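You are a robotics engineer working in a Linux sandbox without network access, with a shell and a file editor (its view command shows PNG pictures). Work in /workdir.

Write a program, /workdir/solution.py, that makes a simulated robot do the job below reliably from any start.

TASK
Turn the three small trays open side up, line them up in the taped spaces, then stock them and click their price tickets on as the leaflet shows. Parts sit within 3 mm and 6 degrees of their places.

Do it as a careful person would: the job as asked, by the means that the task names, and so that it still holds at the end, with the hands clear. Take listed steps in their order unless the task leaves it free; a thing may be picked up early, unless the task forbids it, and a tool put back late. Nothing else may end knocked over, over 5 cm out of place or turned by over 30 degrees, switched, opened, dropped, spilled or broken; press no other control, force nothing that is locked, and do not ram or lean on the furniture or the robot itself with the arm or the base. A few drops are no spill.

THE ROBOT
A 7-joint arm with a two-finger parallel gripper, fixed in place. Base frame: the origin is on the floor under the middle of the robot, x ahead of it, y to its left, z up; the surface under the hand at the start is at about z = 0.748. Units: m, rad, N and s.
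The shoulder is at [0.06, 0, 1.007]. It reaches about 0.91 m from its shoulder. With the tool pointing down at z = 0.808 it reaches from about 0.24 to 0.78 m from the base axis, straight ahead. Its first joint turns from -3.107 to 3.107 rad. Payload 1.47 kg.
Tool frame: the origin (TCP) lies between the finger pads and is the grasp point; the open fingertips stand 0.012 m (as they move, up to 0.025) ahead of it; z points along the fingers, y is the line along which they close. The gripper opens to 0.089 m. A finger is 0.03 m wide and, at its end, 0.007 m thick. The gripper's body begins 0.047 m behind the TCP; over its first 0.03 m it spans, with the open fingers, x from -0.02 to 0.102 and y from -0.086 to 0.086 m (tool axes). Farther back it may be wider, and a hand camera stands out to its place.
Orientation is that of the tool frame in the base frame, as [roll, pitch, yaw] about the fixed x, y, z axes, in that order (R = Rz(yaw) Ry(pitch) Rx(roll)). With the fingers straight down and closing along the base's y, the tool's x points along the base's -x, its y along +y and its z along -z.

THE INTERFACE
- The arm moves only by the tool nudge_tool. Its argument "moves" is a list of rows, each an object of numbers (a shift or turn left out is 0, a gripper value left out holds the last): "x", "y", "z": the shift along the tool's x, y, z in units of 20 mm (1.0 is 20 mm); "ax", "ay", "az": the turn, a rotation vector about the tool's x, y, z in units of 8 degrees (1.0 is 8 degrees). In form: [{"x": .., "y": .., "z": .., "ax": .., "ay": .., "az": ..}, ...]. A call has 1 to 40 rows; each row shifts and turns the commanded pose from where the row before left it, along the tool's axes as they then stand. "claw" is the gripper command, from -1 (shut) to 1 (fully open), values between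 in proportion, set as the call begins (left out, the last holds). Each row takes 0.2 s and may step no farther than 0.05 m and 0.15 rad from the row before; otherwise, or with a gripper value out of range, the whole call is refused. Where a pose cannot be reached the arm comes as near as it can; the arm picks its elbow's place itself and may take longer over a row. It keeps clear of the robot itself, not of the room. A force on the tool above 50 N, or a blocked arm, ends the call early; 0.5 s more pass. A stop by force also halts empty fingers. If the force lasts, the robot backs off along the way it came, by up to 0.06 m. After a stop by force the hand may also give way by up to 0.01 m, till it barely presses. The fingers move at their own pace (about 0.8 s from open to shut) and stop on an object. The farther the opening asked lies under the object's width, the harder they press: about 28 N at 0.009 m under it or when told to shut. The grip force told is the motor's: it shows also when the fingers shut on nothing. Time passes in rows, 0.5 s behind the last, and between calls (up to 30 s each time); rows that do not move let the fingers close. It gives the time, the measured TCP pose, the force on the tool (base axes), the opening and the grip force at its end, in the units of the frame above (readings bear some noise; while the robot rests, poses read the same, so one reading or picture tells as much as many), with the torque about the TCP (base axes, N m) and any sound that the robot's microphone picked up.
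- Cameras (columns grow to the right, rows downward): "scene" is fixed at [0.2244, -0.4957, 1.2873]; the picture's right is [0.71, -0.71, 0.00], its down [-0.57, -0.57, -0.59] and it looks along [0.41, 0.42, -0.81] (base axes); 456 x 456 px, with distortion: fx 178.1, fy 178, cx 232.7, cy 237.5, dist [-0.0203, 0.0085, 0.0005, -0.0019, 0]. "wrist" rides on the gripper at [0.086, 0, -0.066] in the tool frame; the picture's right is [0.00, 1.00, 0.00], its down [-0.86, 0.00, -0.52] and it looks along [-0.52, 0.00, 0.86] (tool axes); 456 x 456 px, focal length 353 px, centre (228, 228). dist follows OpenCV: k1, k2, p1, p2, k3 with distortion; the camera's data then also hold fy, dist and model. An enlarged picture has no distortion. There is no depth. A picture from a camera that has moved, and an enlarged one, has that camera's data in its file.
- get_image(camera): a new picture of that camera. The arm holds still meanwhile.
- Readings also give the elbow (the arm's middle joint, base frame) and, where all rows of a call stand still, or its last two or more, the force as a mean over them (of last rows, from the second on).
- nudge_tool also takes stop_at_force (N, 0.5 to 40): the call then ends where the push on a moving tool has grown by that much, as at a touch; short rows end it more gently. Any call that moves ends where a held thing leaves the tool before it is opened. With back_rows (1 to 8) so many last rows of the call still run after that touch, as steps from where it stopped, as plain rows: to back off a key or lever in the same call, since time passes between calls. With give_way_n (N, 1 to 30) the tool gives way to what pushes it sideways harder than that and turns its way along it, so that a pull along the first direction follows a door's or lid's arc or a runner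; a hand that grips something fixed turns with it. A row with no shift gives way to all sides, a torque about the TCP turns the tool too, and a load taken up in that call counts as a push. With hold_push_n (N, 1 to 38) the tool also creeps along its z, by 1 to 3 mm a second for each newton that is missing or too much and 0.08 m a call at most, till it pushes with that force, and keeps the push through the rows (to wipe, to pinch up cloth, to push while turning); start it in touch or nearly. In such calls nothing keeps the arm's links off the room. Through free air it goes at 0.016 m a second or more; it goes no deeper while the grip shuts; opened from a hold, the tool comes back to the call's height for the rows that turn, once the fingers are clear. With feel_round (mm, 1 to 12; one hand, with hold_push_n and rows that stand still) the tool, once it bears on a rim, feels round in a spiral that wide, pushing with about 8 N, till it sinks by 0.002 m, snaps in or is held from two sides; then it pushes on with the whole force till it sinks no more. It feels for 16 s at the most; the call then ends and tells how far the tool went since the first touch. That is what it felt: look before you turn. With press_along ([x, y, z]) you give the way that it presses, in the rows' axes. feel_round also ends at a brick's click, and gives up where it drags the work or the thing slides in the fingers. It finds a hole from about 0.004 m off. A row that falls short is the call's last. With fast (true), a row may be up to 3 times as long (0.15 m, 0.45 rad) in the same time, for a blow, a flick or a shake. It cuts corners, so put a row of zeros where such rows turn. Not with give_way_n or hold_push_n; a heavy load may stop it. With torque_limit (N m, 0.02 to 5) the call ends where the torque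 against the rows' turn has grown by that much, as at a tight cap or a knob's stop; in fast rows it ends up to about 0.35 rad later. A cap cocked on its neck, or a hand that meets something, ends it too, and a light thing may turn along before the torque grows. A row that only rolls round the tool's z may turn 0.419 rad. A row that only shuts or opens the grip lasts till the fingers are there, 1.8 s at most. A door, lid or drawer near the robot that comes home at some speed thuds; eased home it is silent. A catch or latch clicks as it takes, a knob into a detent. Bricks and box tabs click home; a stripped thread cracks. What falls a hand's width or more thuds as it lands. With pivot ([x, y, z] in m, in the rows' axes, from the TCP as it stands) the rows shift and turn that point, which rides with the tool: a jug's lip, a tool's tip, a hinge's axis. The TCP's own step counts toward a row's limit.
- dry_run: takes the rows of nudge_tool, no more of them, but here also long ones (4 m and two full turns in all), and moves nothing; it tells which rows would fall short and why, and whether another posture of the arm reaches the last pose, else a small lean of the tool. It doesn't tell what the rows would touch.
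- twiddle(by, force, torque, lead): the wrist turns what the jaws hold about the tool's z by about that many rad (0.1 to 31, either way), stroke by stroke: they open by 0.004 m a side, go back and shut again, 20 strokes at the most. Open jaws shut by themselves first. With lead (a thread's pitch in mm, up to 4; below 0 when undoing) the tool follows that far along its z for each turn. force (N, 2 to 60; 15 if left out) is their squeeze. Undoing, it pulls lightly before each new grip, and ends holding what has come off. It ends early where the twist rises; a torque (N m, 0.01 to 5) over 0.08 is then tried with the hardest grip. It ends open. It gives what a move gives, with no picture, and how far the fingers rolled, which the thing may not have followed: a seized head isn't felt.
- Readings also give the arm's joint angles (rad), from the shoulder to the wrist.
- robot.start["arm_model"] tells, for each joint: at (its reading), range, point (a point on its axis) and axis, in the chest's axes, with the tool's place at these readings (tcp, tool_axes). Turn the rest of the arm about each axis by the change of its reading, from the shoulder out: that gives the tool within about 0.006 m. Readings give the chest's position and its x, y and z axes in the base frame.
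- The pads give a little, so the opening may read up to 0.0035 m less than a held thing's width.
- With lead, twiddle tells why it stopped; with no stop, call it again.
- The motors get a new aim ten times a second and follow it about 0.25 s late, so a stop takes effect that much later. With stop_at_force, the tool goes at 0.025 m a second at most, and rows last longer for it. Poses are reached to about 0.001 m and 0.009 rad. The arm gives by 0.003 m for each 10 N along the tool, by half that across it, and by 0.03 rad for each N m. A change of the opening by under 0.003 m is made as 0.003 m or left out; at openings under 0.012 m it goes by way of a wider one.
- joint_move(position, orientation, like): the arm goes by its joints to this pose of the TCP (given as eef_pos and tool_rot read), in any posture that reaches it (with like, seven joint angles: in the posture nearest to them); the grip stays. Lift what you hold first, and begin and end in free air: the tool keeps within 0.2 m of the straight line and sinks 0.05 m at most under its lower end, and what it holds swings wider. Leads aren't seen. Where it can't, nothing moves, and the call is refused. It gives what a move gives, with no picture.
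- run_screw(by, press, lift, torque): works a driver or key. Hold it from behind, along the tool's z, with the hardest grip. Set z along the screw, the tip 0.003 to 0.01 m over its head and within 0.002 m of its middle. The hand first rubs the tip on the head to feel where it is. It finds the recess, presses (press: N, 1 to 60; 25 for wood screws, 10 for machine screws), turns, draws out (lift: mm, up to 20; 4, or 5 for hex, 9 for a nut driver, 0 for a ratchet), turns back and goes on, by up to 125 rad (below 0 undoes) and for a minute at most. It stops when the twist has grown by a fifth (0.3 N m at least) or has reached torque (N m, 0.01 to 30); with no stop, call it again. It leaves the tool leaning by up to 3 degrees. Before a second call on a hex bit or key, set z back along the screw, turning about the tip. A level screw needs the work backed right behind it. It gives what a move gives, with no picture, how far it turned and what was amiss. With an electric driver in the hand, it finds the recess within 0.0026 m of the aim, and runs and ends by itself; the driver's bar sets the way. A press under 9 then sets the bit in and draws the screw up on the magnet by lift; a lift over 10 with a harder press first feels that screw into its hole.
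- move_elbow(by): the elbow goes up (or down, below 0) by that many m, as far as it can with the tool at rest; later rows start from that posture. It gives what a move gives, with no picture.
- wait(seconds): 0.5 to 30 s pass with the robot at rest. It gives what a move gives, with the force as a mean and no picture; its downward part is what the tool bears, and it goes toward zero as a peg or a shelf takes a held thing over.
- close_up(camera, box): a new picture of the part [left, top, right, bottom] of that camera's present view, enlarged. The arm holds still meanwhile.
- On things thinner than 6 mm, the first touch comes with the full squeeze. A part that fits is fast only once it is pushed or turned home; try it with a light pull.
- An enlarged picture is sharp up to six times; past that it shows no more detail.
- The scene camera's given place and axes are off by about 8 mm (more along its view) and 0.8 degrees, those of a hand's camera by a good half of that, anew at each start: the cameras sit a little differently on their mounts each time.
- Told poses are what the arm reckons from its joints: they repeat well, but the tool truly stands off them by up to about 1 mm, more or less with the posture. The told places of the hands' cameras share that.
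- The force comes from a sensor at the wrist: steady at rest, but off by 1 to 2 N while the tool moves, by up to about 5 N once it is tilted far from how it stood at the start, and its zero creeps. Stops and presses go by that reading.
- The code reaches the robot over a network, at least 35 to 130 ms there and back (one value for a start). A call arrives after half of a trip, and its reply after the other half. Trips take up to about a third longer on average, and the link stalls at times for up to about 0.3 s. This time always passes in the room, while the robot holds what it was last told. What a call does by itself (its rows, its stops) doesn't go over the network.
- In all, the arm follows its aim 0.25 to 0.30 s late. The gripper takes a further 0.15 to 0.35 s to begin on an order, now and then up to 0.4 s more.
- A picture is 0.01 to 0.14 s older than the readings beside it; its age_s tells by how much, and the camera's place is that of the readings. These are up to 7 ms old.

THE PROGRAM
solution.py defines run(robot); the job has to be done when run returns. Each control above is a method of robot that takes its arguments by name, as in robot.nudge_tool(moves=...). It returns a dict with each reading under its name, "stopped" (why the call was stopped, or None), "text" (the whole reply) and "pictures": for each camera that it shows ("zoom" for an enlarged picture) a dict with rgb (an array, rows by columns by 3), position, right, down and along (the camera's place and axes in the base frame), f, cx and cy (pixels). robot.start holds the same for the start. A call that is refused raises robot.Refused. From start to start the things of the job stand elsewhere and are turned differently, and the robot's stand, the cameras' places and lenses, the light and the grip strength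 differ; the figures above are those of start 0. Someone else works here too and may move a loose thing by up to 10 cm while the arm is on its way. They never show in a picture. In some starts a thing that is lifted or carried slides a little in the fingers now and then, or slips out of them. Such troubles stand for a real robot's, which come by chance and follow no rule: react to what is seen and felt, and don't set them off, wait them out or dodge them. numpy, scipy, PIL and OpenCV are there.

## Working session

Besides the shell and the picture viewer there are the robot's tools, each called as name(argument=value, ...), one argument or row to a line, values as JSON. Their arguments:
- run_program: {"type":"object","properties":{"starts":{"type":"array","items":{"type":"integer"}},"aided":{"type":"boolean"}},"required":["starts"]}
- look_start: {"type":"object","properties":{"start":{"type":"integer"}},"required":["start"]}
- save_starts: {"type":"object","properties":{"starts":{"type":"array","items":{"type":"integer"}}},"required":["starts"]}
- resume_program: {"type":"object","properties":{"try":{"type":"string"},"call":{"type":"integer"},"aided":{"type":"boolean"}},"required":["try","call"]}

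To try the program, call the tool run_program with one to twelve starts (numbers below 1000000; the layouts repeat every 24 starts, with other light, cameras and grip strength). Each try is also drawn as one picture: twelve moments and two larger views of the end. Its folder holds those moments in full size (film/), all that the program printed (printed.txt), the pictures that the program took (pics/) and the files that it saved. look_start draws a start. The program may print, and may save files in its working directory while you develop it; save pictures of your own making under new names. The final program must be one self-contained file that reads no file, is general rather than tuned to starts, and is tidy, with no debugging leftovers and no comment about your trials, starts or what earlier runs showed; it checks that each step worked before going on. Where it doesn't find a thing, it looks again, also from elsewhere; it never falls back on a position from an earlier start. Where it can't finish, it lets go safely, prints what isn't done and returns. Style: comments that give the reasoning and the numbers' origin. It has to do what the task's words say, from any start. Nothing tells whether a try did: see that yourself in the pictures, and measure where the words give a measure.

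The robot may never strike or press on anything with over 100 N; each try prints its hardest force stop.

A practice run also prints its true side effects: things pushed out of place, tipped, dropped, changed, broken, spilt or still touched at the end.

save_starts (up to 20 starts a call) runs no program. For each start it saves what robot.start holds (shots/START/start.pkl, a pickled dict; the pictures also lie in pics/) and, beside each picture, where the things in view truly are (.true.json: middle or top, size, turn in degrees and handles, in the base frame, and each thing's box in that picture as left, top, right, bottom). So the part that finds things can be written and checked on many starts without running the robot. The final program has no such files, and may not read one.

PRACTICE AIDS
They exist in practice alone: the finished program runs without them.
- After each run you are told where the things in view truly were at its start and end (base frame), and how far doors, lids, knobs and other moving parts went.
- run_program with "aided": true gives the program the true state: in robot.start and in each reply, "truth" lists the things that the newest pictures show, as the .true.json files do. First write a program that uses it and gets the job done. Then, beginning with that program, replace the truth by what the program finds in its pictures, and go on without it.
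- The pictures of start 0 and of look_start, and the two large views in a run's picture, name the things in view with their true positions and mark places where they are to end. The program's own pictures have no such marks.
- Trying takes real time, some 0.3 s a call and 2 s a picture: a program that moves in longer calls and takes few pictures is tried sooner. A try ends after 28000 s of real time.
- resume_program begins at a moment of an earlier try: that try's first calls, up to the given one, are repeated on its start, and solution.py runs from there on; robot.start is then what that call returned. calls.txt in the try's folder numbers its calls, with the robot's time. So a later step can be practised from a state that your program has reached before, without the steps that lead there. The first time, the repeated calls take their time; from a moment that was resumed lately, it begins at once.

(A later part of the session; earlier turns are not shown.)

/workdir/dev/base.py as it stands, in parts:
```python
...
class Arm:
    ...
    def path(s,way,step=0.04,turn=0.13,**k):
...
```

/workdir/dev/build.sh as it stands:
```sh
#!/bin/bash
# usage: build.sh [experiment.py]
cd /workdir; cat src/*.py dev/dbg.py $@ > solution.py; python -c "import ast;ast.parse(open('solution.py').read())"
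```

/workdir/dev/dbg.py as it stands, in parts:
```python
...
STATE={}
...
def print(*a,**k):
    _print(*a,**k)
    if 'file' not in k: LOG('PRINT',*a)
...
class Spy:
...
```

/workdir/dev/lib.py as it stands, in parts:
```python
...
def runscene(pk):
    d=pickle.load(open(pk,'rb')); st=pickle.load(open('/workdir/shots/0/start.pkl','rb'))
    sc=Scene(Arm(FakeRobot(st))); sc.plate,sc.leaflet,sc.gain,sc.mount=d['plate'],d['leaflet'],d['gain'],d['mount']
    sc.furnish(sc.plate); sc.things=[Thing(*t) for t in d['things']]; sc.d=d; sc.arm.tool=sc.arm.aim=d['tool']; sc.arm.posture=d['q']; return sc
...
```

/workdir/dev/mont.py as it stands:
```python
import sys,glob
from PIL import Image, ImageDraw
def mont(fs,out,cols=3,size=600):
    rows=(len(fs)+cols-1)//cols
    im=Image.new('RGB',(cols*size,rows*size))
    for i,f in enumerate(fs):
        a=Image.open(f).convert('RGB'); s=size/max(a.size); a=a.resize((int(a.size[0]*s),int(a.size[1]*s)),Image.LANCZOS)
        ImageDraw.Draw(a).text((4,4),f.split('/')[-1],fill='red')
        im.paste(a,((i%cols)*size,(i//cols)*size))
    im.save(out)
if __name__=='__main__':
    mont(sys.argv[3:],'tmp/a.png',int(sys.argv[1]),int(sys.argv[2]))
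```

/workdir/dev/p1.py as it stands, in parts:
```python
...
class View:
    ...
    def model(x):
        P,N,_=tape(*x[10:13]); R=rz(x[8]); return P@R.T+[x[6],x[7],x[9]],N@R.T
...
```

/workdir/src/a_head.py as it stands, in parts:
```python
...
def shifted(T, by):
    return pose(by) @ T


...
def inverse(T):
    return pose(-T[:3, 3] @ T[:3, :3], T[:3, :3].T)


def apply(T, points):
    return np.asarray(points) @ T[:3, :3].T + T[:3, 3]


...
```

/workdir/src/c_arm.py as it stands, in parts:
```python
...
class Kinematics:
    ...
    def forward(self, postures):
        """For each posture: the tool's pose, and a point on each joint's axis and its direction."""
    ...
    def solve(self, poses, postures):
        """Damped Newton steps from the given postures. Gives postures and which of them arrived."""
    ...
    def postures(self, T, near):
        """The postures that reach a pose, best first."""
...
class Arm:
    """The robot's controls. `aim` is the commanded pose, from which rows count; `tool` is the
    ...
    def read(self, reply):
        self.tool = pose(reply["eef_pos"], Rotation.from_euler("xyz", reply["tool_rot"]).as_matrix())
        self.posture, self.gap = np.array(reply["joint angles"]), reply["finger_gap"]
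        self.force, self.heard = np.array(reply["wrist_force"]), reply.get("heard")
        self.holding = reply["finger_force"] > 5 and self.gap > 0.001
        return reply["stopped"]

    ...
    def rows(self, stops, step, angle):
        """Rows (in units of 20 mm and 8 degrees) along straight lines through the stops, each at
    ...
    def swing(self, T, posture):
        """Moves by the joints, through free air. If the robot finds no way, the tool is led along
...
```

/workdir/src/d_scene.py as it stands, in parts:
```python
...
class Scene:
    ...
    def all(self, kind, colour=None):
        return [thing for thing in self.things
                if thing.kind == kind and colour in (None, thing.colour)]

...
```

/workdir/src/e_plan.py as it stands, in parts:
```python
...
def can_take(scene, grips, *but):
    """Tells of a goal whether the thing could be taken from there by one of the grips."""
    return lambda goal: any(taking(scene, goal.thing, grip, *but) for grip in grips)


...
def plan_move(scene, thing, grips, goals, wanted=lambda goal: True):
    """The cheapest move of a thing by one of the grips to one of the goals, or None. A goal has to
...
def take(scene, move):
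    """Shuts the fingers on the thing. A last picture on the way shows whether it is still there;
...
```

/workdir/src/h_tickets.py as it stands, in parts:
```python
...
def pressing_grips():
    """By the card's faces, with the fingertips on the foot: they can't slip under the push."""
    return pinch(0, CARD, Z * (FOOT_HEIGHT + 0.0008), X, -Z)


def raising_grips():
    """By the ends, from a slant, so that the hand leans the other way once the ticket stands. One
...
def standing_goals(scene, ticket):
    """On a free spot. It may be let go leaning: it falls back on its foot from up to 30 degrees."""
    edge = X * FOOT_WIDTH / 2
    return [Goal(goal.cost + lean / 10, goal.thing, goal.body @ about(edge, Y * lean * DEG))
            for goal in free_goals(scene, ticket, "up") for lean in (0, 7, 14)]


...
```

```bash
cd /workdir && cat src/b_vision.py | sed -n 1,420p
```

```text
# ------------------------------------------------------------------------------------ seeing

def sample(image, uv):
    """The image's values at pixel places (a pixel's middle is at +0.5); NaN outside."""
    uv = (uv - 0.5).astype(np.float32)
    return cv2.remap(image, uv[..., 0], uv[..., 1], cv2.INTER_LINEAR, borderValue=(np.nan,) * 3)


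def ramp(value, low, high):
    return np.clip((value - low) / (high - low), 0, 1)


def mean_of(values, axis=0):
    """The mean of the values that aren't NaN; 0 where there are none."""
    return np.nansum(values, axis) / np.maximum(np.isfinite(values).sum(axis), 1)


def slope(values, blur=4):
    """The change for each pixel along profiles that are sampled every quarter pixel."""
    return 4 * gaussian_filter1d(values, blur, axis=1, order=1, mode="nearest", truncate=2.5)


def disc(radius):
    return cv2.getStructuringElement(cv2.MORPH_ELLIPSE, (2 * max(round(radius), 1) + 1,) * 2)


class View:
    """A picture of the hand camera. `mount` (shift and turn in the camera's axes) corrects the
    camera's told place, `gain` its colour cast; `screen` is a solid that hides what is behind."""

    def __init__(self, picture, screen, gain, mount):
        self.rgb = (picture["rgb"] * gain).astype(np.float32)
        axes = np.column_stack([picture[k] for k in ("right", "down", "along")])
        self.told = pose(picture["position"], Rotation.from_matrix(axes).as_matrix())
        self.focal, self.centre = picture["f"], np.array([picture["cx"], picture["cy"]])
        self.screen = screen
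        self.remount(mount)

    def remount(self, mount):
        self.frame = self.told @ pose(mount[:3], turn(mount[3:]))
        self.eye = self.frame[:3, 3]

    def project(self, points):
        d = (points - self.eye) @ self.frame[:3, :3]
        return self.centre + self.focal * d[..., :2] / np.maximum(d[..., 2:], 0.005)

    def on_level(self, uv, z):
        way = self.frame[:3, :3] @ np.r_[(uv - self.centre) / self.focal, 1]
        return self.eye + way * (z - self.eye[2]) / min(way[2], -0.01)

    def pixel(self, point):
        """A pixel's size at that point."""
        return max((point - self.eye) @ self.frame[:3, 2], 0.05) / self.focal

    def draw(self, parts, size=None, origin=0, shrink=1):
        """The outline of convex parts (each an array of points), filled."""
        mask = np.zeros(size or self.rgb.shape[:2], np.uint8)
        for points in parts:
            uv = np.clip((self.project(points) - origin) / shrink - 0.5, -2000, 2000)
            cv2.fillConvexPoly(mask, cv2.convexHull(np.int32(np.round(uv * 8))), 1, shift=3)
        return mask

    @cached_property
    def clear(self):
        """1 where the screen doesn't hide the view; 4 px are added for the blur."""
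        return 1 - cv2.dilate(self.draw(self.screen.corners()), disc(4)).astype(np.float32)

    def at(self, image, points):
        """An image's values at a 2D array of points; NaN where they can't be seen."""
        uv = self.project(points)
        return np.where(sample(self.clear, uv) > 0.5, sample(image, uv), np.nan)

    @cached_property
    def masks(self):
        """How surely each pixel belongs to a kind of surface, from 0 to 1. The measures are
        ratios, so shade doesn't matter. The bench reads up to 0.14 as yellow and the plate up
        to 0.17 as blue; the parts read 0.5 or more, and about 0.3 under a lamp's sheen."""
        soft = cv2.GaussianBlur(self.rgb, (0, 0), 0.8)
        (r, g, b), bright = soft.transpose(2, 0, 1), soft.max(2) + 15
        green = ramp((g - np.maximum(r, b)) / bright, 0.06, 0.22)
        yellow = ramp((g - b - np.abs(r - 1.08 * g)) / bright, 0.18, 0.34) * (1 - green)
        blue = ramp((b - g) / bright, 0.19, 0.31) * (b > r)
        pale = ramp(soft.min(2) / bright, 0.72, 0.82)
        return {"green": green, "yellow": yellow, "blue": blue, "pale": pale,
                "bench": ramp((r - b) / bright, 0.04, 0.20)}

    @cached_property
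    def patches(self):
        """The masks of the parts' colours with the print filled in: holes of up to 25 cm2,
        unless the bench shows through them."""
        area = self.pixel(self.on_level(self.centre, PLATE_TOP)) ** 2
        patches = {}
        for colour in SPACES:
            mask = np.uint8(self.masks[colour] > 0.5)
            rings, tree = cv2.findContours(mask, cv2.RETR_CCOMP, cv2.CHAIN_APPROX_SIMPLE)
            holes = [ring for i, ring in enumerate(rings)
                     if tree[0, i, 3] >= 0 and cv2.contourArea(ring) * area < 0.0025]
            filled = cv2.drawContours(np.zeros_like(mask), holes, -1, 1, -1)
            patches[colour] = np.maximum(self.masks[colour], filled * (self.masks["bench"] < 0.9))
        return patches

    def across(self, image, points, along, outward, reach):
        """Profiles of an image across edges, in steps of a quarter pixel, `reach` pixels to both
        sides. Gives the profiles, their pixel places and the edges' normals in the picture."""
        uv = self.project(points)
        normal = unit(self.project(points + 1e-3 * along) - uv)[:, ::-1] * (1, -1)
        side = ((self.project(points + 1e-3 * outward) - uv) * normal).sum(1)
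        normal *= np.where(side < 0, -1, 1)[:, None]
        steps = np.arange(-round(4 * reach), round(4 * reach) + 1) / 4
        places = uv[:, None] + steps[:, None] * normal[:, None]
        values = sample(image, places)
        values[~(sample(self.clear, places) > 0.5)] = np.nan
        return values, places, normal


# A ticket in its body's frame: on the underside of its foot, with z up the card.
TICKET = Solid.of(((-FOOT_WIDTH / 2, -TICKET_LENGTH / 2, 0),
                   (FOOT_WIDTH / 2, TICKET_LENGTH / 2, FOOT_HEIGHT)),
                  ((-CARD / 2, -TICKET_LENGTH / 2, FOOT_HEIGHT),
                   (CARD / 2, TICKET_LENGTH / 2, TICKET_HEIGHT)))
LAID = pose((-TICKET_HEIGHT / 2, 0, FOOT_WIDTH / 2 * np.cos(LYING) + FOOT_HEIGHT * np.sin(LYING)),
            turn(Y * (np.pi / 2 + LYING)))


def tray_hull():
    """Points on an upright tray's outside: rounded rectangles at the rim and round the fillet."""
    rings = [(*TRAY_RIM, TRAY_HEIGHT - HANDLE - down) for down in (0.001, 0.003)]
    for angle in np.linspace(0, np.pi / 2, 4):
        rings.append((*(np.array(TRAY_BASE) - TRAY_FILLET * (1 - np.cos(angle))),
                      TRAY_FILLET * (1 - np.sin(angle))))
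    angles = np.repeat(np.arange(4), 8) * np.pi / 2 + np.tile(np.linspace(0, np.pi / 2, 8), 4)
    arc = np.c_[np.cos(angles), np.sin(angles)]
    corner = np.repeat([(1, 1), (-1, 1), (-1, -1), (1, -1)], 8, axis=0)
    return np.vstack([np.c_[corner * (a - r, b - r) + r * arc, np.full(32, z)]
                      for a, b, r, z in rings])


def tray_walls():
    """An upright tray as boxes: its floor, its handles, and eight leaning walls (four of them for
    the corners) that are as thick as the rim."""
    (a, b, r), rim = TRAY_RIM, TRAY_HEIGHT - HANDLE
    solid = Solid.of(((-0.055, -0.085, 0), (0.055, 0.085, TRAY_FLOOR)),
                     *[((-0.045, end * (b - 0.005), rim), (0.045, end * b, TRAY_HEIGHT))
                       for end in (-1, 1)])
    for angle in np.arange(8) * np.pi / 4:
        x, y, _ = np.sign(heading(angle).round(3))
        half = r * np.tan(np.pi / 8) + (a - r) * (x == 0) + (b - r) * (y == 0)
        top = flat(x * (a - r), y * (b - r), rim, angle) @ pose(r * X, turn(Y * TRAY_LEAN))
        solid += Solid.of(((-0.006, -half, -rim), (0, half, 0))).moved(top)
    return solid


TRAY_HULL, TRAY_WALLS = tray_hull(), tray_walls()


@dataclass(eq=False)
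class Thing:
    """A carton, ticket or tray. Its frame lies on the surface that it rests on. x is the long
    way of a carton; a standing ticket's faces look along x, a lying one's card points along x."""
    kind: str
    colour: str
    state: str          # "up" as it is to end, "lying" (a ticket), "down" (a tray), or "askew"
    frame: np.ndarray   # if askew, the body's frame
    quality: float = 0.0
    new: bool = False   # it has turned up or been let fall, and may lie anyhow

    def __str__(self):
        return f"{self.colour} {self.kind}"

    @property
    def place(self):
        return self.frame[:3, 3]

    @property
    def body(self):
        """The frame that is fixed in the thing: the same as `frame` while it stands up."""
        if self.state == "down":
            return self.frame @ pose(Z * TRAY_HEIGHT, turn(Y * np.pi))
        return self.frame @ LAID if self.state == "lying" else self.frame

    @property
    def middle(self):
        """In the body's frame."""
        return np.vstack(self.shape.corners()).max(0) * Z / 2

    @cached_property
    def shape(self):
        """In the body's frame."""
        if self.kind != "carton":
            return TICKET if self.kind == "ticket" else TRAY_WALLS
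        length, width, height = CARTON[self.colour]
        return Solid.of(((-length / 2, -width / 2, 0), (length / 2, width / 2, height)))

    @cached_property
    def solid(self):
        return self.shape.moved(self.body)

    def parts(self):
        """Convex parts, each as points."""
        return [apply(self.body, TRAY_HULL)] if self.kind == "tray" else self.solid.corners()

    def outline(self, view):
        """Points on the outline as that view sees it, 3 px apart, with their edges' directions
        and outward directions."""
        found = []
        for points in self.parts():
            uv = np.clip(view.project(points), -2000, 2000)
            ring = cv2.convexHull(uv.astype(np.float32), returnPoints=False).ravel()
            ends = np.roll(ring, -1)
            marks = np.r_[0, np.cumsum(np.linalg.norm(uv[ends] - uv[ring], axis=1))]
            edge, part = np.divmod(np.interp(np.arange(1.5, marks[-1], 3), marks,
                                             np.arange(len(marks))), 1)
            start, way = points[ring][np.int32(edge)], (points[ends] - points[ring])[np.int32(edge)]
            at = start + part[:, None] * way
            found.append(np.stack([at, unit(way), unit(at - points.mean(0))], 1))
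        at, along, outward = np.vstack(found).transpose(1, 0, 2)
        keep = np.ones(len(at), bool)
        if self.kind == "ticket":       # drop what lies against the ticket's other part
            normal = unit(np.cross(at - view.eye, along))
            beside = at + 0.0003 * normal * np.sign((normal * outward).sum(1))[:, None]
            keep = ~self.solid.hides(view.eye, beside + 0.5 * (beside - view.eye))
        elif self.kind == "tray":       # the hull leaves the handles out
            x, y, z = np.abs(apply(inverse(self.body), at)).T
            keep = (x > 0.048) | (y < 0.08) | (z < 0.03)
        return at[keep], along[keep], outward[keep]


def edges_of(thing, view, reach, others):
    """Looks for the thing's outline within `reach` of where it is expected. From afar the edge of
    its colour counts; from near, the steepest step in the picture, which blur doesn't shift.
    Gives the points found, their pixel places and normals, and how many were visible, of all."""
    at, along, outward = thing.outline(view)
    if not len(at):
        return at, np.zeros((0, 2)), np.zeros((0, 2)), 0, 0
    span = max(reach / view.pixel(thing.place), 1.5) + 3
    if thing.kind == "tray":
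        values, places, normal = view.across(view.rgb.min(2), at, along, outward, span)
        strength = -slope(values) / 6
    elif reach > 0.002:
        values, places, normal = view.across(view.masks[thing.colour], at, along, outward, span)
        strength = -slope(values) / 0.07
        strength[:, :-8] *= 1 - values[:, 8:]
    else:
        values, places, normal = view.across(view.rgb, at, along, outward, span)
        strength = np.linalg.norm(slope(values), axis=2) / 5
    strength, places = strength[:, 12:-12], places[:, 12:-12]
    visible = np.isfinite(strength).all(1) & ~others.hides(view.eye, at + 0.002 * Z)
    strength = np.nan_to_num(strength)
    best = (strength * (1 - 0.3 * np.linspace(-1, 1, strength.shape[1]) ** 2)).argmax(1)
    rows = np.arange(len(at))
    found = visible & (strength[rows, best] > 1) & (best > 0) & (best < strength.shape[1] - 1)
    return at[found], places[rows, best][found], normal[found], visible.sum(), len(at)


def refine(thing, views, others=Solid(), reaches=(0.008, 0.005, 0.003, 0.0015, 0.001), level=True):
    """Fits a thing's frame to its outline; if `level`, it keeps its height and its lean. In a
    blurred picture the whole outline may lie up to 0.8 px in or out, so that is fitted too. The
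    thing's quality becomes the share of the visible outline that lies on an edge."""
    free = [0, 1, 5, 6] if level else list(range(7))

    def motion(x):
        step = np.zeros(7)
        step[free] = x
        return shifted(about(thing.place, step[3:6] / 0.04), step[:3])

    def misses(x):      # in pixels; a weak pull holds what the edges leave free
        T, swell = motion(x), 0.8 * np.tanh(x[-1] / 0.0005)
        return np.concatenate([((view.project(apply(T, at)) - uv) * normal).sum(1) + swell
                               for view, at, uv, normal, _, _ in seen] + [x / 0.01])

    for reach in reaches:
        seen = [(view, *edges_of(thing, view, reach, others)) for view in views]
        if sum(len(s[1]) for s in seen) < 12:
            return replace(thing, quality=0.0)
        scale = max(0.4, reach / views[0].pixel(thing.place) / 4)
        fit = least_squares(misses, np.zeros(len(free)), loss="cauchy", f_scale=scale,
                            x_scale=1e-3, ftol=1e-4)
        thing = replace(thing, frame=motion(fit.x) @ thing.frame)
    close = max(1.0, 0.0007 / views[0].pixel(thing.place))
    visible = max(sum(s[4] for s in seen), 0.5 * max(s[5] for s in seen))
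    return replace(thing, quality=float((np.abs(fit.fun[:-len(free)]) < close).sum() / visible))


def match(thing, view, evidence, reach, hollow=False):
    """Tries the thing at every yaw, within `reach` of its place. The score is the evidence inside
    its outline (if hollow, just inside) less that in a 5 mm band around it. Gives the best
    (score, thing) of each half turn."""
    radius, step = (0.16, 3) if thing.kind == "tray" else (0.075, 10)
    rise = {"tray": 0.045, "carton": 0.03, "ticket": 0.01}[thing.kind] * Z     # of its outline
    pixel, middle = view.pixel(thing.place + rise), view.project(thing.place + rise)
    shrink = max(1, round(0.002 / pixel))
    band = disc(max(2, 0.005 / pixel / shrink))
    half, slack = (int(length / pixel / shrink) + 2 for length in (radius, reach))
    origin, size = np.round(middle - (half + slack) * shrink), 2 * (half + slack)
    # What is out of sight counts as 0.4: a little against the thing, inside and in the band.
    known = np.float32((evidence - 0.4) * view.clear)
    window = cv2.resize(cv2.warpAffine(known, np.c_[np.eye(2), -origin], (size * shrink,) * 2),
                        (size, size), interpolation=cv2.INTER_AREA)
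    best = {}
    for degrees in range(0, 360 if thing.state == "lying" else 180, step):
        parts = replace(thing, frame=flat(*thing.place, degrees * DEG)).parts()
        inside = view.draw(parts, (2 * half,) * 2, origin + slack * shrink, shrink)
        around = cv2.dilate(inside, band) - inside
        if hollow:
            inside -= cv2.erode(inside, band)
        kernel = np.float32(inside / max(inside.sum(), 1) - around / max(around.sum(), 1))
        _, top, _, at = cv2.minMaxLoc(cv2.matchTemplate(window, kernel, cv2.TM_CCORR))
        place = view.on_level(middle + (np.array(at) - slack) * shrink, (thing.place + rise)[2])
        best[degrees] = (top, replace(thing, frame=flat(*(place - rise), degrees * DEG)))
    first = max(best, key=lambda d: best[d][0])
    return [best[d] for d in (first, (first + 180) % 360) if d in best]


def cover(thing, view, others):
    """Of the thing's outline, filled: the share that the picture can show, and the share of that
    which has the thing's colour."""
    inside = view.draw(thing.parts())
    whole = sum(cv2.contourArea(cv2.convexHull(np.float32(view.project(part))))
                for part in [np.vstack(thing.parts())])
    at = thing.outline(view)[0]
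    visible = inside * view.clear
    if not len(at) or visible.sum() < 20:
        return 0.0, 0.0
    share = min(1, visible.sum() / (0.9 * whole)) - others.hides(view.eye, at + 0.002 * Z).mean()
    return share, (view.patches[thing.colour] * visible).sum() / visible.sum()


def identify(colour, place, reach, views, evidence, others):
    """The carton or ticket that best explains a patch of colour in the first view, or None."""
    trials = [trial for kind, state in (("carton", "up"), ("ticket", "lying"), ("ticket", "up"))
              for trial in match(Thing(kind, colour, state, pose(place)), views[0], evidence, reach)]
    top = max(score for score, _ in trials)
    if top < 0.4:
        return None
    fits = [(score, refine(thing, views, others)) for score, thing in trials
            if score > top - 0.2 or thing.kind == "carton"]
    thing = max(fits, key=lambda fit: fit[0] + 2 * fit[1].quality)[1]
    return thing if thing.quality > 0.55 else None


def sight_lines(view, point, colour, known, others):
    """Lines of sight 5 mm apart round a point, each up to what it meets first, and whether they
    show the colour (1) or not (-1). Those that show a `known` thing of that colour tell nothing."""
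    steps = np.arange(-15, 16) * 0.005
    grid = np.stack(np.meshgrid(steps, steps), -1).reshape(-1, 2)
    points = point + grid[np.linalg.norm(grid, axis=1) < 0.078] @ view.frame[:3, :2].T
    values = 2 * view.at(view.patches[colour], points[None])[0] - 1
    points += points - view.eye
    ends = others.entry(view.eye, points).min(0, initial=1)
    explained = (known.entry(view.eye, points) < ends + 0.01).any(0) & (values > 0)
    keep = np.isfinite(values) & ~explained
    return view.eye, (view.eye + ends[:, None] * (points - view.eye))[keep], values[keep]


def tumble(thing, lines, rng):
    """Seeks a thing in any pose near its place: random poses are scored by the lines of sight
    that they cross, and the best are varied in ever smaller steps. Gives (score, thing) pairs,
    best first; the score is 1 if all of the colour is explained."""
    def scores(frames):
        boxes, total = thing.shape.moved(frames @ pose(-thing.middle)), 0
        for eye, ends, values in lines:
            total += (boxes.entry(eye, ends) < 1).reshape(len(frames), -1, len(ends)).any(1) @ values
        return total / max(sum(values[values > 0].sum() for _, _, values in lines), 1)

    def varied(frames, shift, angle):
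        frames = frames.copy()
        frames[:, :3, 3] += rng.normal(size=(len(frames), 3)) * shift
        turns = Rotation.from_rotvec(rng.normal(size=(len(frames), 3)) * angle)
        frames[:, :3, :3] = turns.as_matrix() @ frames[:, :3, :3]
        return frames

    frames = varied(np.tile(pose(thing.place), (2400, 1, 1)), (0.008, 0.008, 0.015), 3)
    frames = frames[np.concatenate([scores(part) for part in np.split(frames, 8)]).argsort()[-16:]]
    for size in np.geomspace(1, 0.15, 12):
        trials = varied(np.repeat(frames, 24, 0), 0.005 * size, 0.2 * size)
        trials[::24] = frames
        frames = trials[24 * np.arange(16) + scores(trials).reshape(16, 24).argmax(1)]
    found = [(score, replace(thing, state="askew", frame=frame @ pose(-thing.middle)))
             for score, frame in zip(scores(frames), frames)]
    return sorted(found, key=lambda pair: -pair[0])


def quarter_turns(carton, views, others):
    """By how many quarter turns about its length a carton's frame has to be rolled so that z
    points to its top. The barcode on each end is at the bottom, on green cartons at the right."""
    grid = np.stack(np.meshgrid(0, *[np.linspace(-0.015, 0.015, 15)] * 2), -1).reshape(-1, 3)
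    down = np.zeros(3)
    for view, end in product(views, (X, -X)):
        face = apply(carton.body, carton.middle + end * CARTON[carton.colour][0] / 2 + grid)
        toward = unit(view.eye - face.mean(0)) @ carton.body[:3, :3] @ end
        plain = view.at(view.masks[carton.colour], face[None])[0]
        plain[others.hides(view.eye, face + 0.01 * (view.eye - face))] = np.nan
        if toward > 0.25 and np.isfinite(plain).mean() > 0.7:
            barcode = mean_of((np.nanmean(plain) - plain)[:, None] * grid)
            down += toward * (np.cross(barcode, end) if carton.colour == "green" else barcode)
    LOG('barcode', carton.colour, down * 1e3)
    if np.linalg.norm(down) < 0.0003:       # no end was seen: the top is taken to be uppermost
        down = -carton.body[2, :3]
    return round(np.arctan2(down[1], -down[2]) / (np.pi / 2))


def label_side(ticket, views):
    """Above zero if a standing ticket's label is on the +x side of its frame."""
    face = np.stack(np.meshgrid(0, np.linspace(-0.025, 0.025, 21), np.linspace(0.018, 0.042, 9)), -1)[:, 0]
    score = 0.0
    for view in views:
        toward = unit(view.eye - ticket.place) @ ticket.frame[:3, 0]
        coloured = view.at(view.masks[ticket.colour], apply(ticket.frame, face + np.sign(toward) * CARD / 2 * X))
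        if abs(toward) > 0.2:
            score += toward * (0.65 - mean_of(coloured.ravel()))
    return score


def find_tray(views, place, reach):
    """The tray within `reach` of a place on the plate, either way up, or None. An upturned one
    shows as a pale patch. An upright one is shaded and may be stocked, but its outline is still
    lighter inside than outside. A right fit has a quality of about 0.9, a wrong one of 0.5."""
    def fitted(tray):
        return refine(tray, views, reaches=(0.008, 0.005, 0.003, 0.0015, 0.001))
```

```bash
cd /workdir && for s in 1 6 7 16 18; do echo == $s; n=$(grep -n "isn't to be found\|isn't where it was" runs/051_start$s/log.txt | grep ticket | head -1 | cut -d: -f1); sed -n "$((n-9)),${n}p" runs/051_start$s/log.txt | grep -v "barcode\|STEP" | cut -c1-200; done
```

```text
== 1
[1286 t1845 cpu74] examine blue ticket [1.0, 0.31, 0.28] [ 170.9 -121.3  -16. ]
[1286 t1845 cpu74] examined blue ticket up 1.0 [ 171.1 -121.4  -16. ] z [0. 0. 1.] x [-0.5 -0.9  0. ]
[1286 t1845 cpu74] MOVE ticket blue up -> up cost 2.61 grip 0.38 tilt 0.0 0.0 open 28.0 28.0 rooms 1.06 1.15 from [ 171.1 -121.4  -16. ] to [-125. -238.    0.]
[1289 t1849 cpu74] hover 0.99 1.0 0.94 [-0.1  0.1] 0.16
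[1292 t1855 cpu74] shut tool [ 570.9 -125.7  774.1] err [-0.2  0.  -0. ] F [ 0.3 -0.3 -0.3] gap 4.2
[1294 t1858 cpu74] lifted tool [ 571.4 -125.7  859.2] err [0.3 0.  0.1] F [-0.2 -0.2 -0.6] gap 4.2
[1296 t1860 cpu74] INJECT blue ticket [ -14.2 -196.7  114.1]
[1297 t1861 cpu74] PRINT Trying to click the blue ticket on: injected drop.
[1445 t2034 cpu80] PRINT Trying to click the blue ticket on: the blue ticket isn't to be found.
== 6
[1121 t1699 cpu87] lifted tool [415. -68. 950.] err [-0.  -1.3 -0.7] F [ 0.6  1.  -0.1] gap 0.0
[1121 t1699 cpu87] PRINT Trying to click the yellow ticket on: the yellow ticket has slipped.
[1123 t1700 cpu87] STOPPED nudge_tool stopped in row 1: the held thing left the tool; the commanded pose is now the measured one
[1123 t1700 cpu87] PRINT While backing off: stopped in row 1: the held thing left the tool; the commanded pose is now the measured one.
[1206 t1811 cpu91] examine blue ticket [0.4, 0.42, 0.45] [  25.7 -164.3    3. ]
[1212 t1819 cpu92] tumbled [('c', 0.66), ('c', 0.65), ('c', 0.65), ('c', 0.65), ('c', 0.64)] [0.92, 0.92, 0.92, 0.92, 0.92]
[1218 t1829 cpu92] examined blue carton up 0.93 [   0.2 -179.2    3. ] z [0. 0. 1.] x [1. 0. 0.]
[1298 t1930 cpu96] PRINT Trying to click the yellow ticket on: the yellow ticket isn't to be found.
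== 7
[790 t1250 cpu47] examined green ticket up 0.94 [-124.6  237.5    0. ] z [0. 0. 1.] x [-1.  0.  0.]
[790 t1250 cpu47] MOVE ticket green up -> up cost 3.21 grip 0.49 tilt 0.0 0.0 open 28.0 28.0 rooms 1.24 1.19 from [-124.6  237.5    0. ] to [-125.  238.    0.]
[793 t1254 cpu47] hover 0.98 1.0 0.99 [0.4 0.6] 0.25
[796 t1260 cpu47] shut tool [325.3 132.8 791.3] err [ 0.  -0.1  1.1] F [-2.   0.7  4.5] gap 4.1
[798 t1264 cpu47] lifted tool [325.  132.9 874.6] err [-0.3  0.  -0.6] F [-0.3  0.6 -0.5] gap 4.1
[800 t1265 cpu47] INJECT green ticket [-124.7  237.6  119.2]
[801 t1266 cpu47] PRINT Trying to click the green ticket on: injected drop.
[802 t1268 cpu47] SOUND ['thud']
[947 t1446 cpu53] PRINT Trying to click the green ticket on: the green ticket isn't to be found.
== 16
[785 t1199 cpu45] shut tool [575.8 196.5 774. ] err [ 0.2  0.  -0.2] F [-0.1  0.4  0. ] gap 4.0
[787 t1202 cpu45] lifted tool [575.7 196.7 858.8] err [ 0.1  0.2 -0.4] F [0.  0.7 0. ] gap 4.0
[789 t1205 cpu45] INJECT green ticket [-33.4 168.2 114.2]
[790 t1206 cpu45] PRINT Trying to click the green ticket on: injected drop.
[804 t1224 cpu46] examine green ticket [0.4, 0.44, 0.48] [ 13.8 174.8   3. ]
[809 t1229 cpu50] tumbled [('c', 0.78), ('c', 0.78), ('c', 0.78), ('c', 0.78), ('c', 0.78), ('t', 0.62), ('t', 0.62), ('t', 0.62), ('t', 0.62), ('t', 0.61)] [0.58, 0.56, 0.55, 0.57, 0.56]
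[827 t1260 cpu51] examine green ticket [0.38, 0.49, 0.45] [ 14.4 181.3   3. ]
[836 t1274 cpu55] tumbled [('c', 0.8), ('c', 0.8), ('c', 0.8), ('c', 0.8), ('c', 0.8), ('t', 0.63), ('t', 0.63), ('t', 0.63), ('t', 0.62), ('t', 0.62)] [0.51, 0.5, 0.5, 0.54, 0.51]
[838 t1279 cpu55] PRINT Trying to click the green ticket on: the green ticket isn't where it was.
== 18
[1062 t1572 cpu63] hover 1.0 1.0 0.88 [-0.2 -0.2] 0.05
[1065 t1578 cpu63] shut tool [ 705.6 -135.9  774.3] err [0.7 0.6 0.2] F [-0.1 -0.5 -1. ] gap 3.8
[1067 t1582 cpu63] lifted tool [ 704.6 -136.5  858.9] err [-0.3  0.  -0.2] F [-0.1 -0.7 -0.8] gap 3.8
[1069 t1585 cpu63] INJECT yellow ticket [-42.6 -19.5 116.6]
[1070 t1586 cpu63] PRINT Trying to click the yellow ticket on: injected drop.
[1159 t1702 cpu66] examine blue carton [0.97] [   0.6 -180.7    3. ]
[1159 t1702 cpu66] examined blue carton up 0.97 [   0.4 -179.8    3. ] z [0. 0. 1.] x [ 1. -0.  0.]
[1230 t1786 cpu70] PRINT Trying to click the yellow ticket on: the yellow ticket isn't to be found.
```

```bash
cd /workdir && f(){ ls runs/051_start$1/n*.jpg | awk -v n=$2 '{k=substr($0,length($0)-7,4)+0; if(k>n && c<2){print; c++}}'; }; python dev/mont.py 4 400 $(f 1 1297) $(f 6 1123) $(f 16 790) $(f 18 1070) $(f 7 802) $(f 7 812)
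```

```text
(no output)
```

View /workdir/tmp/a.png

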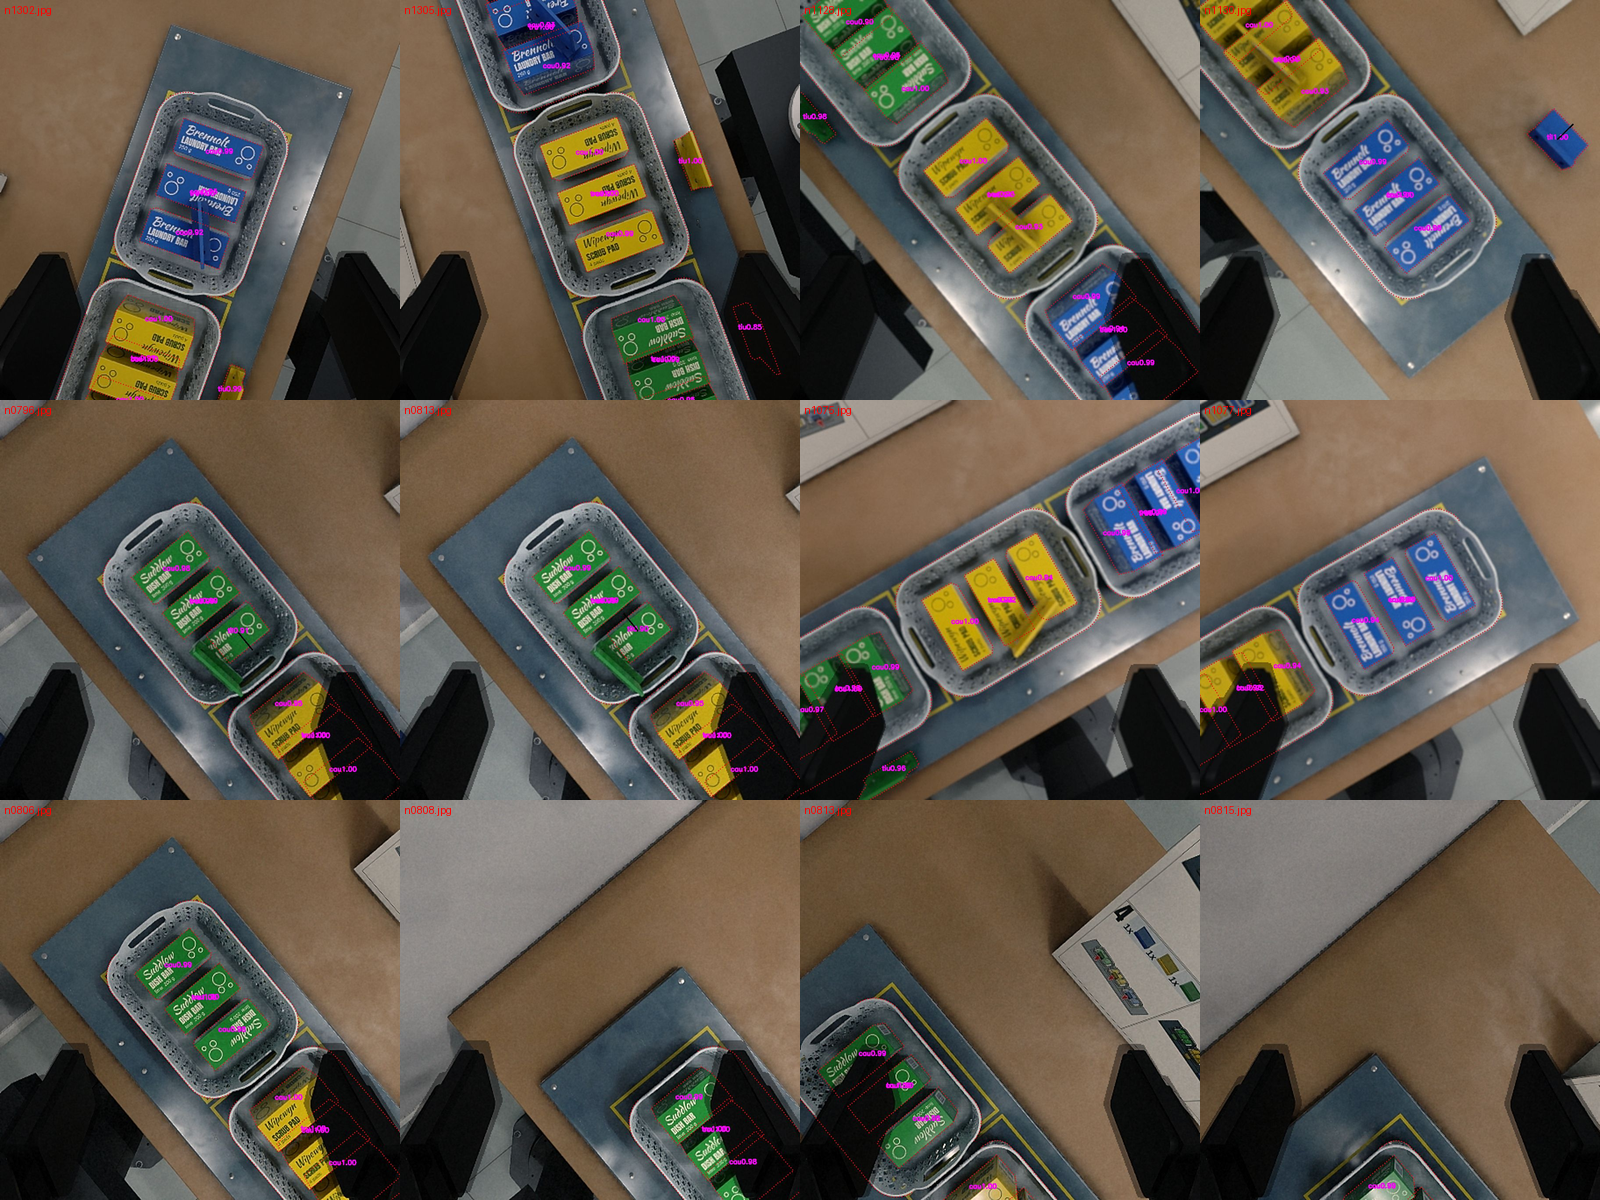

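```bash
cd /workdir && cat > dev/x26.py <<'E'
def run(robot):
    robot=Spy(robot); a=Arm(robot)
    def say(tag,r): print(tag,np.array(r['eef_pos'])*1e3,r['time_s'],r['stopped'],'|',r['text'][:420].replace('\n',' '))
    T=a.tool
    r=robot.nudge_tool(moves=a.rows([shifted(T,[0.5,0,0.1])],0.03,0.1)); say('far',r); a.read(r)
    r=robot.nudge_tool(moves=[{'x':1.0}]); say('back20',r)
    r=robot.nudge_tool(moves=[{'x':1.0}]); say('back20',r); a.read(r)
    a.swing(T,np.array(robot.start['joint angles']))
    for d in (0.02,0.04,0.06,0.08,0.12,0.2):
        t=STATE['t']; P=shifted(T,[0,d,0]); q,_=a.model.solve(P,a.posture); a.swing(P,q[0]); t1=STATE['t']
        q,_=a.model.solve(T,a.posture); a.swing(T,q[0]); print(d,round(t1-t,2),round(STATE['t']-t1,2),np.abs(a.posture-q[0]).max())
    for q in ([-0.2,-0.8,1.4,2.5,-0.1,1.,2.5],[-0.4,-0.8,1.2,2.5,0.2,1.1,2.6],[-0.5,-1.1,0.8,3.,0.8,1.2,-0.4]):
        P=a.model.forward(q)[0][0]; P[2,3]+=0.1
        try: r=robot.joint_move(position=P[:3,3].tolist(),like=q,orientation=Rotation.from_matrix(P[:3,:3]).as_euler('xyz').tolist()); print(P[:3,3]*1e3,np.array(r['joint angles']))
        except robot.Refused as e: print(P[:3,3]*1e3,'REF',e)
E
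dev/build.sh dev/x26.py
```

```text
(no output)
```

run_program(
  starts=[10],
)

```text
start 10: the program ran to its end; ended at 23 s after 19 calls; force stops 0; side effects: none; picture: runs/052_start10/film.png
truly, at the start (base frame, m): 
truly, at the end (base frame, m): 
far [ 675.   -65.6 1113.6] 2.3 None | time_s: 2.3 eef_pos: [0.675, -0.0656, 1.1136] tool_rot: [-3.14, 0.0, 3.142] wrist_force: [0.0, 0.1, 0.2] moment: [-0.02, -0.01, -0.01] finger_gap: 0.0888 finger_force: 0.0 joint angles: [-3.053, -0.922, 2.005, 0.363, 0.937, 2.033, 2.862] elbow: [0.31, -0.026, 1.1669] out of reach, approached as far as the arm can: row 8 (row 8: joint 1 at its end (1 is at the shoulder); short by 0.019 m and 0.0 rad) joints allow a tu
back20 [ 655.2  -64.6 1114.3] 3.2 None | time_s: 3.2 eef_pos: [0.6552, -0.0646, 1.1143] tool_rot: [3.138, 0.0, -3.14] wrist_force: [0.2, 0.6, 0.0] moment: [-0.07, 0.02, 0.0] finger_gap: 0.0888 finger_force: 0.0 joint angles: [-2.735, -0.808, 1.85, 0.815, 0.831, 1.908, 2.712] elbow: [0.284, 0.0408, 1.199] joints allow a turn about the tool's z of: [0.349, -5.934] chest position: [-0.0, -0.0001, 1.007] chest axes: [[1.0, 0.0, 0.0], [0.0, 1.0, -0.0001], [0.0, 
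back20 [ 635.2  -65.2 1114.9] 4.1 None | time_s: 4.1 eef_pos: [0.6352, -0.0652, 1.1149] tool_rot: [3.14, 0.001, -3.14] wrist_force: [-0.1, 0.5, 0.5] moment: [-0.05, -0.01, 0.0] finger_gap: 0.0888 finger_force: 0.0 joint angles: [-2.585, -0.754, 1.77, 1.005, 0.777, 1.85, 2.66] elbow: [0.2641, 0.0661, 1.2129] joints allow a turn about the tool's z of: [0.349, -5.934] chest position: [-0.0, -0.0001, 1.007] chest axes: [[1.0, 0.0, 0.0], [0.0, 1.0, 0.0], [0.0, 0
0.02 0.9 0.9 0.02889537633267636
0.04 1.0 0.9 0.02778059494355678
0.06 1.2 0.9 0.025269121353361346
0.08 1.8 1.8 0.02850278971908371
0.12 1.9 1.2 0.014061655589541089
0.2 2.0 2.0 0.02326990842390031
[ 300.9  254.7 1022. ] REF it found no way there; nothing moved
[ 334.8  183.  1024.7] REF it found no way there; nothing moved
[271.8  48.9 954.8] REF it found no way there; nothing moved
```

```bash
cd /workdir && cat > tmp/t3.py <<'E'
exec(open('dev/lib.py').read())
pk=[f for f in sorted(glob.glob('runs/051_start10/n*.pkl')) if int(f[-8:-4])<=761][-1]
sc=runscene(pk); M=sc.arm.model
t=sc.all('ticket','green')[0]
can_press=can_take(sc,pressing_grips(),t)
m=plan_move(sc,t,raising_grips(),standing_goals(sc,t),can_press)
q=m.take.postures[-1]; print(q, m.take.path[-1][:3,3])
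for P in (m.take.path[-1],shifted(m.take.path[-1],[0.007,0,0.015]),shifted(m.take.path[-1],[0.007,0,0.021])):
    qq,_=M.solve(P,q); T,pts,ax=M.forward(qq)
    tray=sc.all('tray','blue')[0]
    print('in tool',apply(inverse(T[0]),pts[0,3:])*1e3, ax[0,3:]@T[0,:3,:3])
    print('in tray',apply(inverse(tray.frame),pts[0,3:])*1e3, ax[0,5]@tray.frame[:3,:3])
E
python tmp/t3.py; ls runs/051_start10/film | head -20; ls shots/0/pics
```

```text
[-0.43  1.31 -0.41  1.22  0.44 -0.32  0.14] [ 0.65 -0.55  0.76]
in tool [[ -29.95   37.8  -593.87]
 [ -75.39   10.32 -246.74]
 [ -75.39   10.32 -246.74]
 [  -0.04   -0.06 -149.7 ]] [[-0.53 -0.84 -0.14]
 [-0.31  0.04  0.95]
 [-0.14 -0.99  0.  ]
 [ 0.   -0.    1.  ]]
in tray [[ -79.44  151.43  278.7 ]
 [ 102.2   -60.69   65.78]
 [ 102.2   -60.69   65.78]
 [ 180.39 -154.53   82.51]] [ 0.77  0.62 -0.12]
in tool [[ -40.9    40.26 -594.92]
 [ -75.4    10.28 -246.74]
 [ -75.4    10.28 -246.74]
 [  -0.04   -0.06 -149.7 ]] [[-0.54 -0.83 -0.13]
 [-0.28  0.04  0.96]
 [-0.14 -0.99  0.  ]
 [ 0.   -0.    1.  ]]
in tray [[ -78.11  155.28  284.74]
 [ 109.23  -60.64   80.77]
 [ 109.23  -60.64   80.77]
 [ 187.39 -154.51   97.51]] [ 0.77  0.62 -0.12]
in tool [[ -42.22   40.1  -595.04]
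 [ -75.43   10.04 -246.74]
 [ -75.43   10.04 -246.74]
 [  -0.04   -0.06 -149.7 ]] [[-0.54 -0.83 -0.12]
 [-0.28  0.04  0.96]
 [-0.13 -0.99  0.  ]
 [ 0.   -0.    1.  ]]
in tray [[ -78.43  156.    289.65]
 [ 109.42  -60.48   86.74]
 [ 109.42  -60.48   86.74]
 [ 187.39 -154.51  103.51]] [ 0.77  0.62 -0.11]
00_0s.png
01_76s.png
02_160s.png
03_309s.png
04_587s.png
05_804s.png
06_991s.png
07_1355s.png
08_1867s.png
09_2299s.png
10_2687s.png
11_3001s.png
000_scene.json
000_scene.png
000_wrist.json
000_wrist.png
```

```bash
cd /workdir && ls dev tmp data | tr '\n' ' '; grep -l "stand_ticket" dev/*.py tmp/*.py; cat dev/ed.py
```

```text
data: cal.pkl cal2.pkl cal3.pkl s0.pkl s1.pkl s10.pkl s11.pkl s12.pkl s13.pkl s14.pkl s15.pkl s16.pkl s17.pkl s18.pkl s19.pkl s2.pkl s3.pkl s4.pkl s5.pkl s6.pkl s7.pkl s8.pkl s9.pkl t0.pkl t1.pkl t10.pkl t11.pkl t12.pkl t13.pkl t14.pkl t15.pkl t16.pkl t17.pkl t18.pkl t19.pkl t2.pkl t3.pkl t4.pkl t5.pkl t6.pkl t7.pkl t8.pkl t9.pkl things.pkl  dev: ba.py base.py build.sh col.py dbg.py e1.py e2.py e3.py e3b.py e4.py ed.py fake.py kin.py lf.py lf2.py lib.py m1.py m2.py mont.py mos.py p1.py p2.py p3.py p4.py p5.py p6.py p7.py pk.py plates.py q1.py q10.py q11.py q12.py q13.py q14.py q2.py q3.py q4.py q5.py q6.py q7.py q8.py q9.py r1.py rect.py saved.py t1.py t2.py t3.py x1.py x2.py x20.py x21.py x22.py x23.py x24.py x25.py x26.py x3.py x4.py x5.py x6.py  tmp: a.png a0.png a1.png a2.png b.png cal0.npy e.py o1.txt o2.txt pic.py q.py saved.py t1.py t2.py t3.py dev/x4.py
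def sub(p,*pairs):
    p='/workdir/src/'+p if '/' not in p else p
    s=open(p).read()
    for a,b in zip(pairs[::2],pairs[1::2]):
        assert s.count(a)==1,(p,a,s.count(a))
        s=s.replace(a,b)
    open(p,'w').write(s)
def cut(p,a,b,new):
    p='/workdir/src/'+p if '/' not in p else p
    s=open(p).read(); i=s.index(a); j=s.index(b,i) if b else len(s)
    open(p,'w').write(s[:i]+new+s[j:])
```

```bash
cd /workdir && cat dev/fake.py; tail -30 dev/q14.py; grep -l "fake" dev/*.py
```

```text
# offline check of tray reach
exec(open('dev/lib.py').read())
V,pl,st=loadv(0)
print(viewpoint(np.array([.5,0,.755]),Z,.3,X)); print(at_rim(np.eye(4),np.zeros(3),55,OPEN,1)); print((at_rim(np.eye(4),np.zeros(3),30,OPEN,1)@spun(X*20*DEG))[:3,2],(at_rim(np.eye(4),np.zeros(3),30,OPEN,-1)@spun(-X*20*DEG))[:3,2])
exec(open('dev/lib.py').read())
R=[];out={}
old=pickle.load(open('/workdir/data/cal2.pkl','rb'))
for s in range(20):
    sc,V=offline(s); v=V[1]
    log,st=pickle.load(open(f'/workdir/data/t{s}.pkl','rb')); T=pose(log[1]['p'],log[1]['R'])
    p,m,miss=calibrate(V[1:9],sc.plate,T)
    at,uv,n=finger_edges(V[1:9],T)
    print(s,'plate',p[:3,3]*1e3,round(yaw_of(p)/DEG,2),'d',(p-sc.plate)[:3,3]*1e3,'dm',(m-sc.mount)[:3]*1e3,(m-sc.mount)[3:]/DEG,round(miss,3),np.median(((uv-v.project(at))*n).sum(1).reshape(6,5),1))
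    out[s]=(p,m,old[s][2])
pickle.dump(out,open('data/cal3.pkl','wb'))
```

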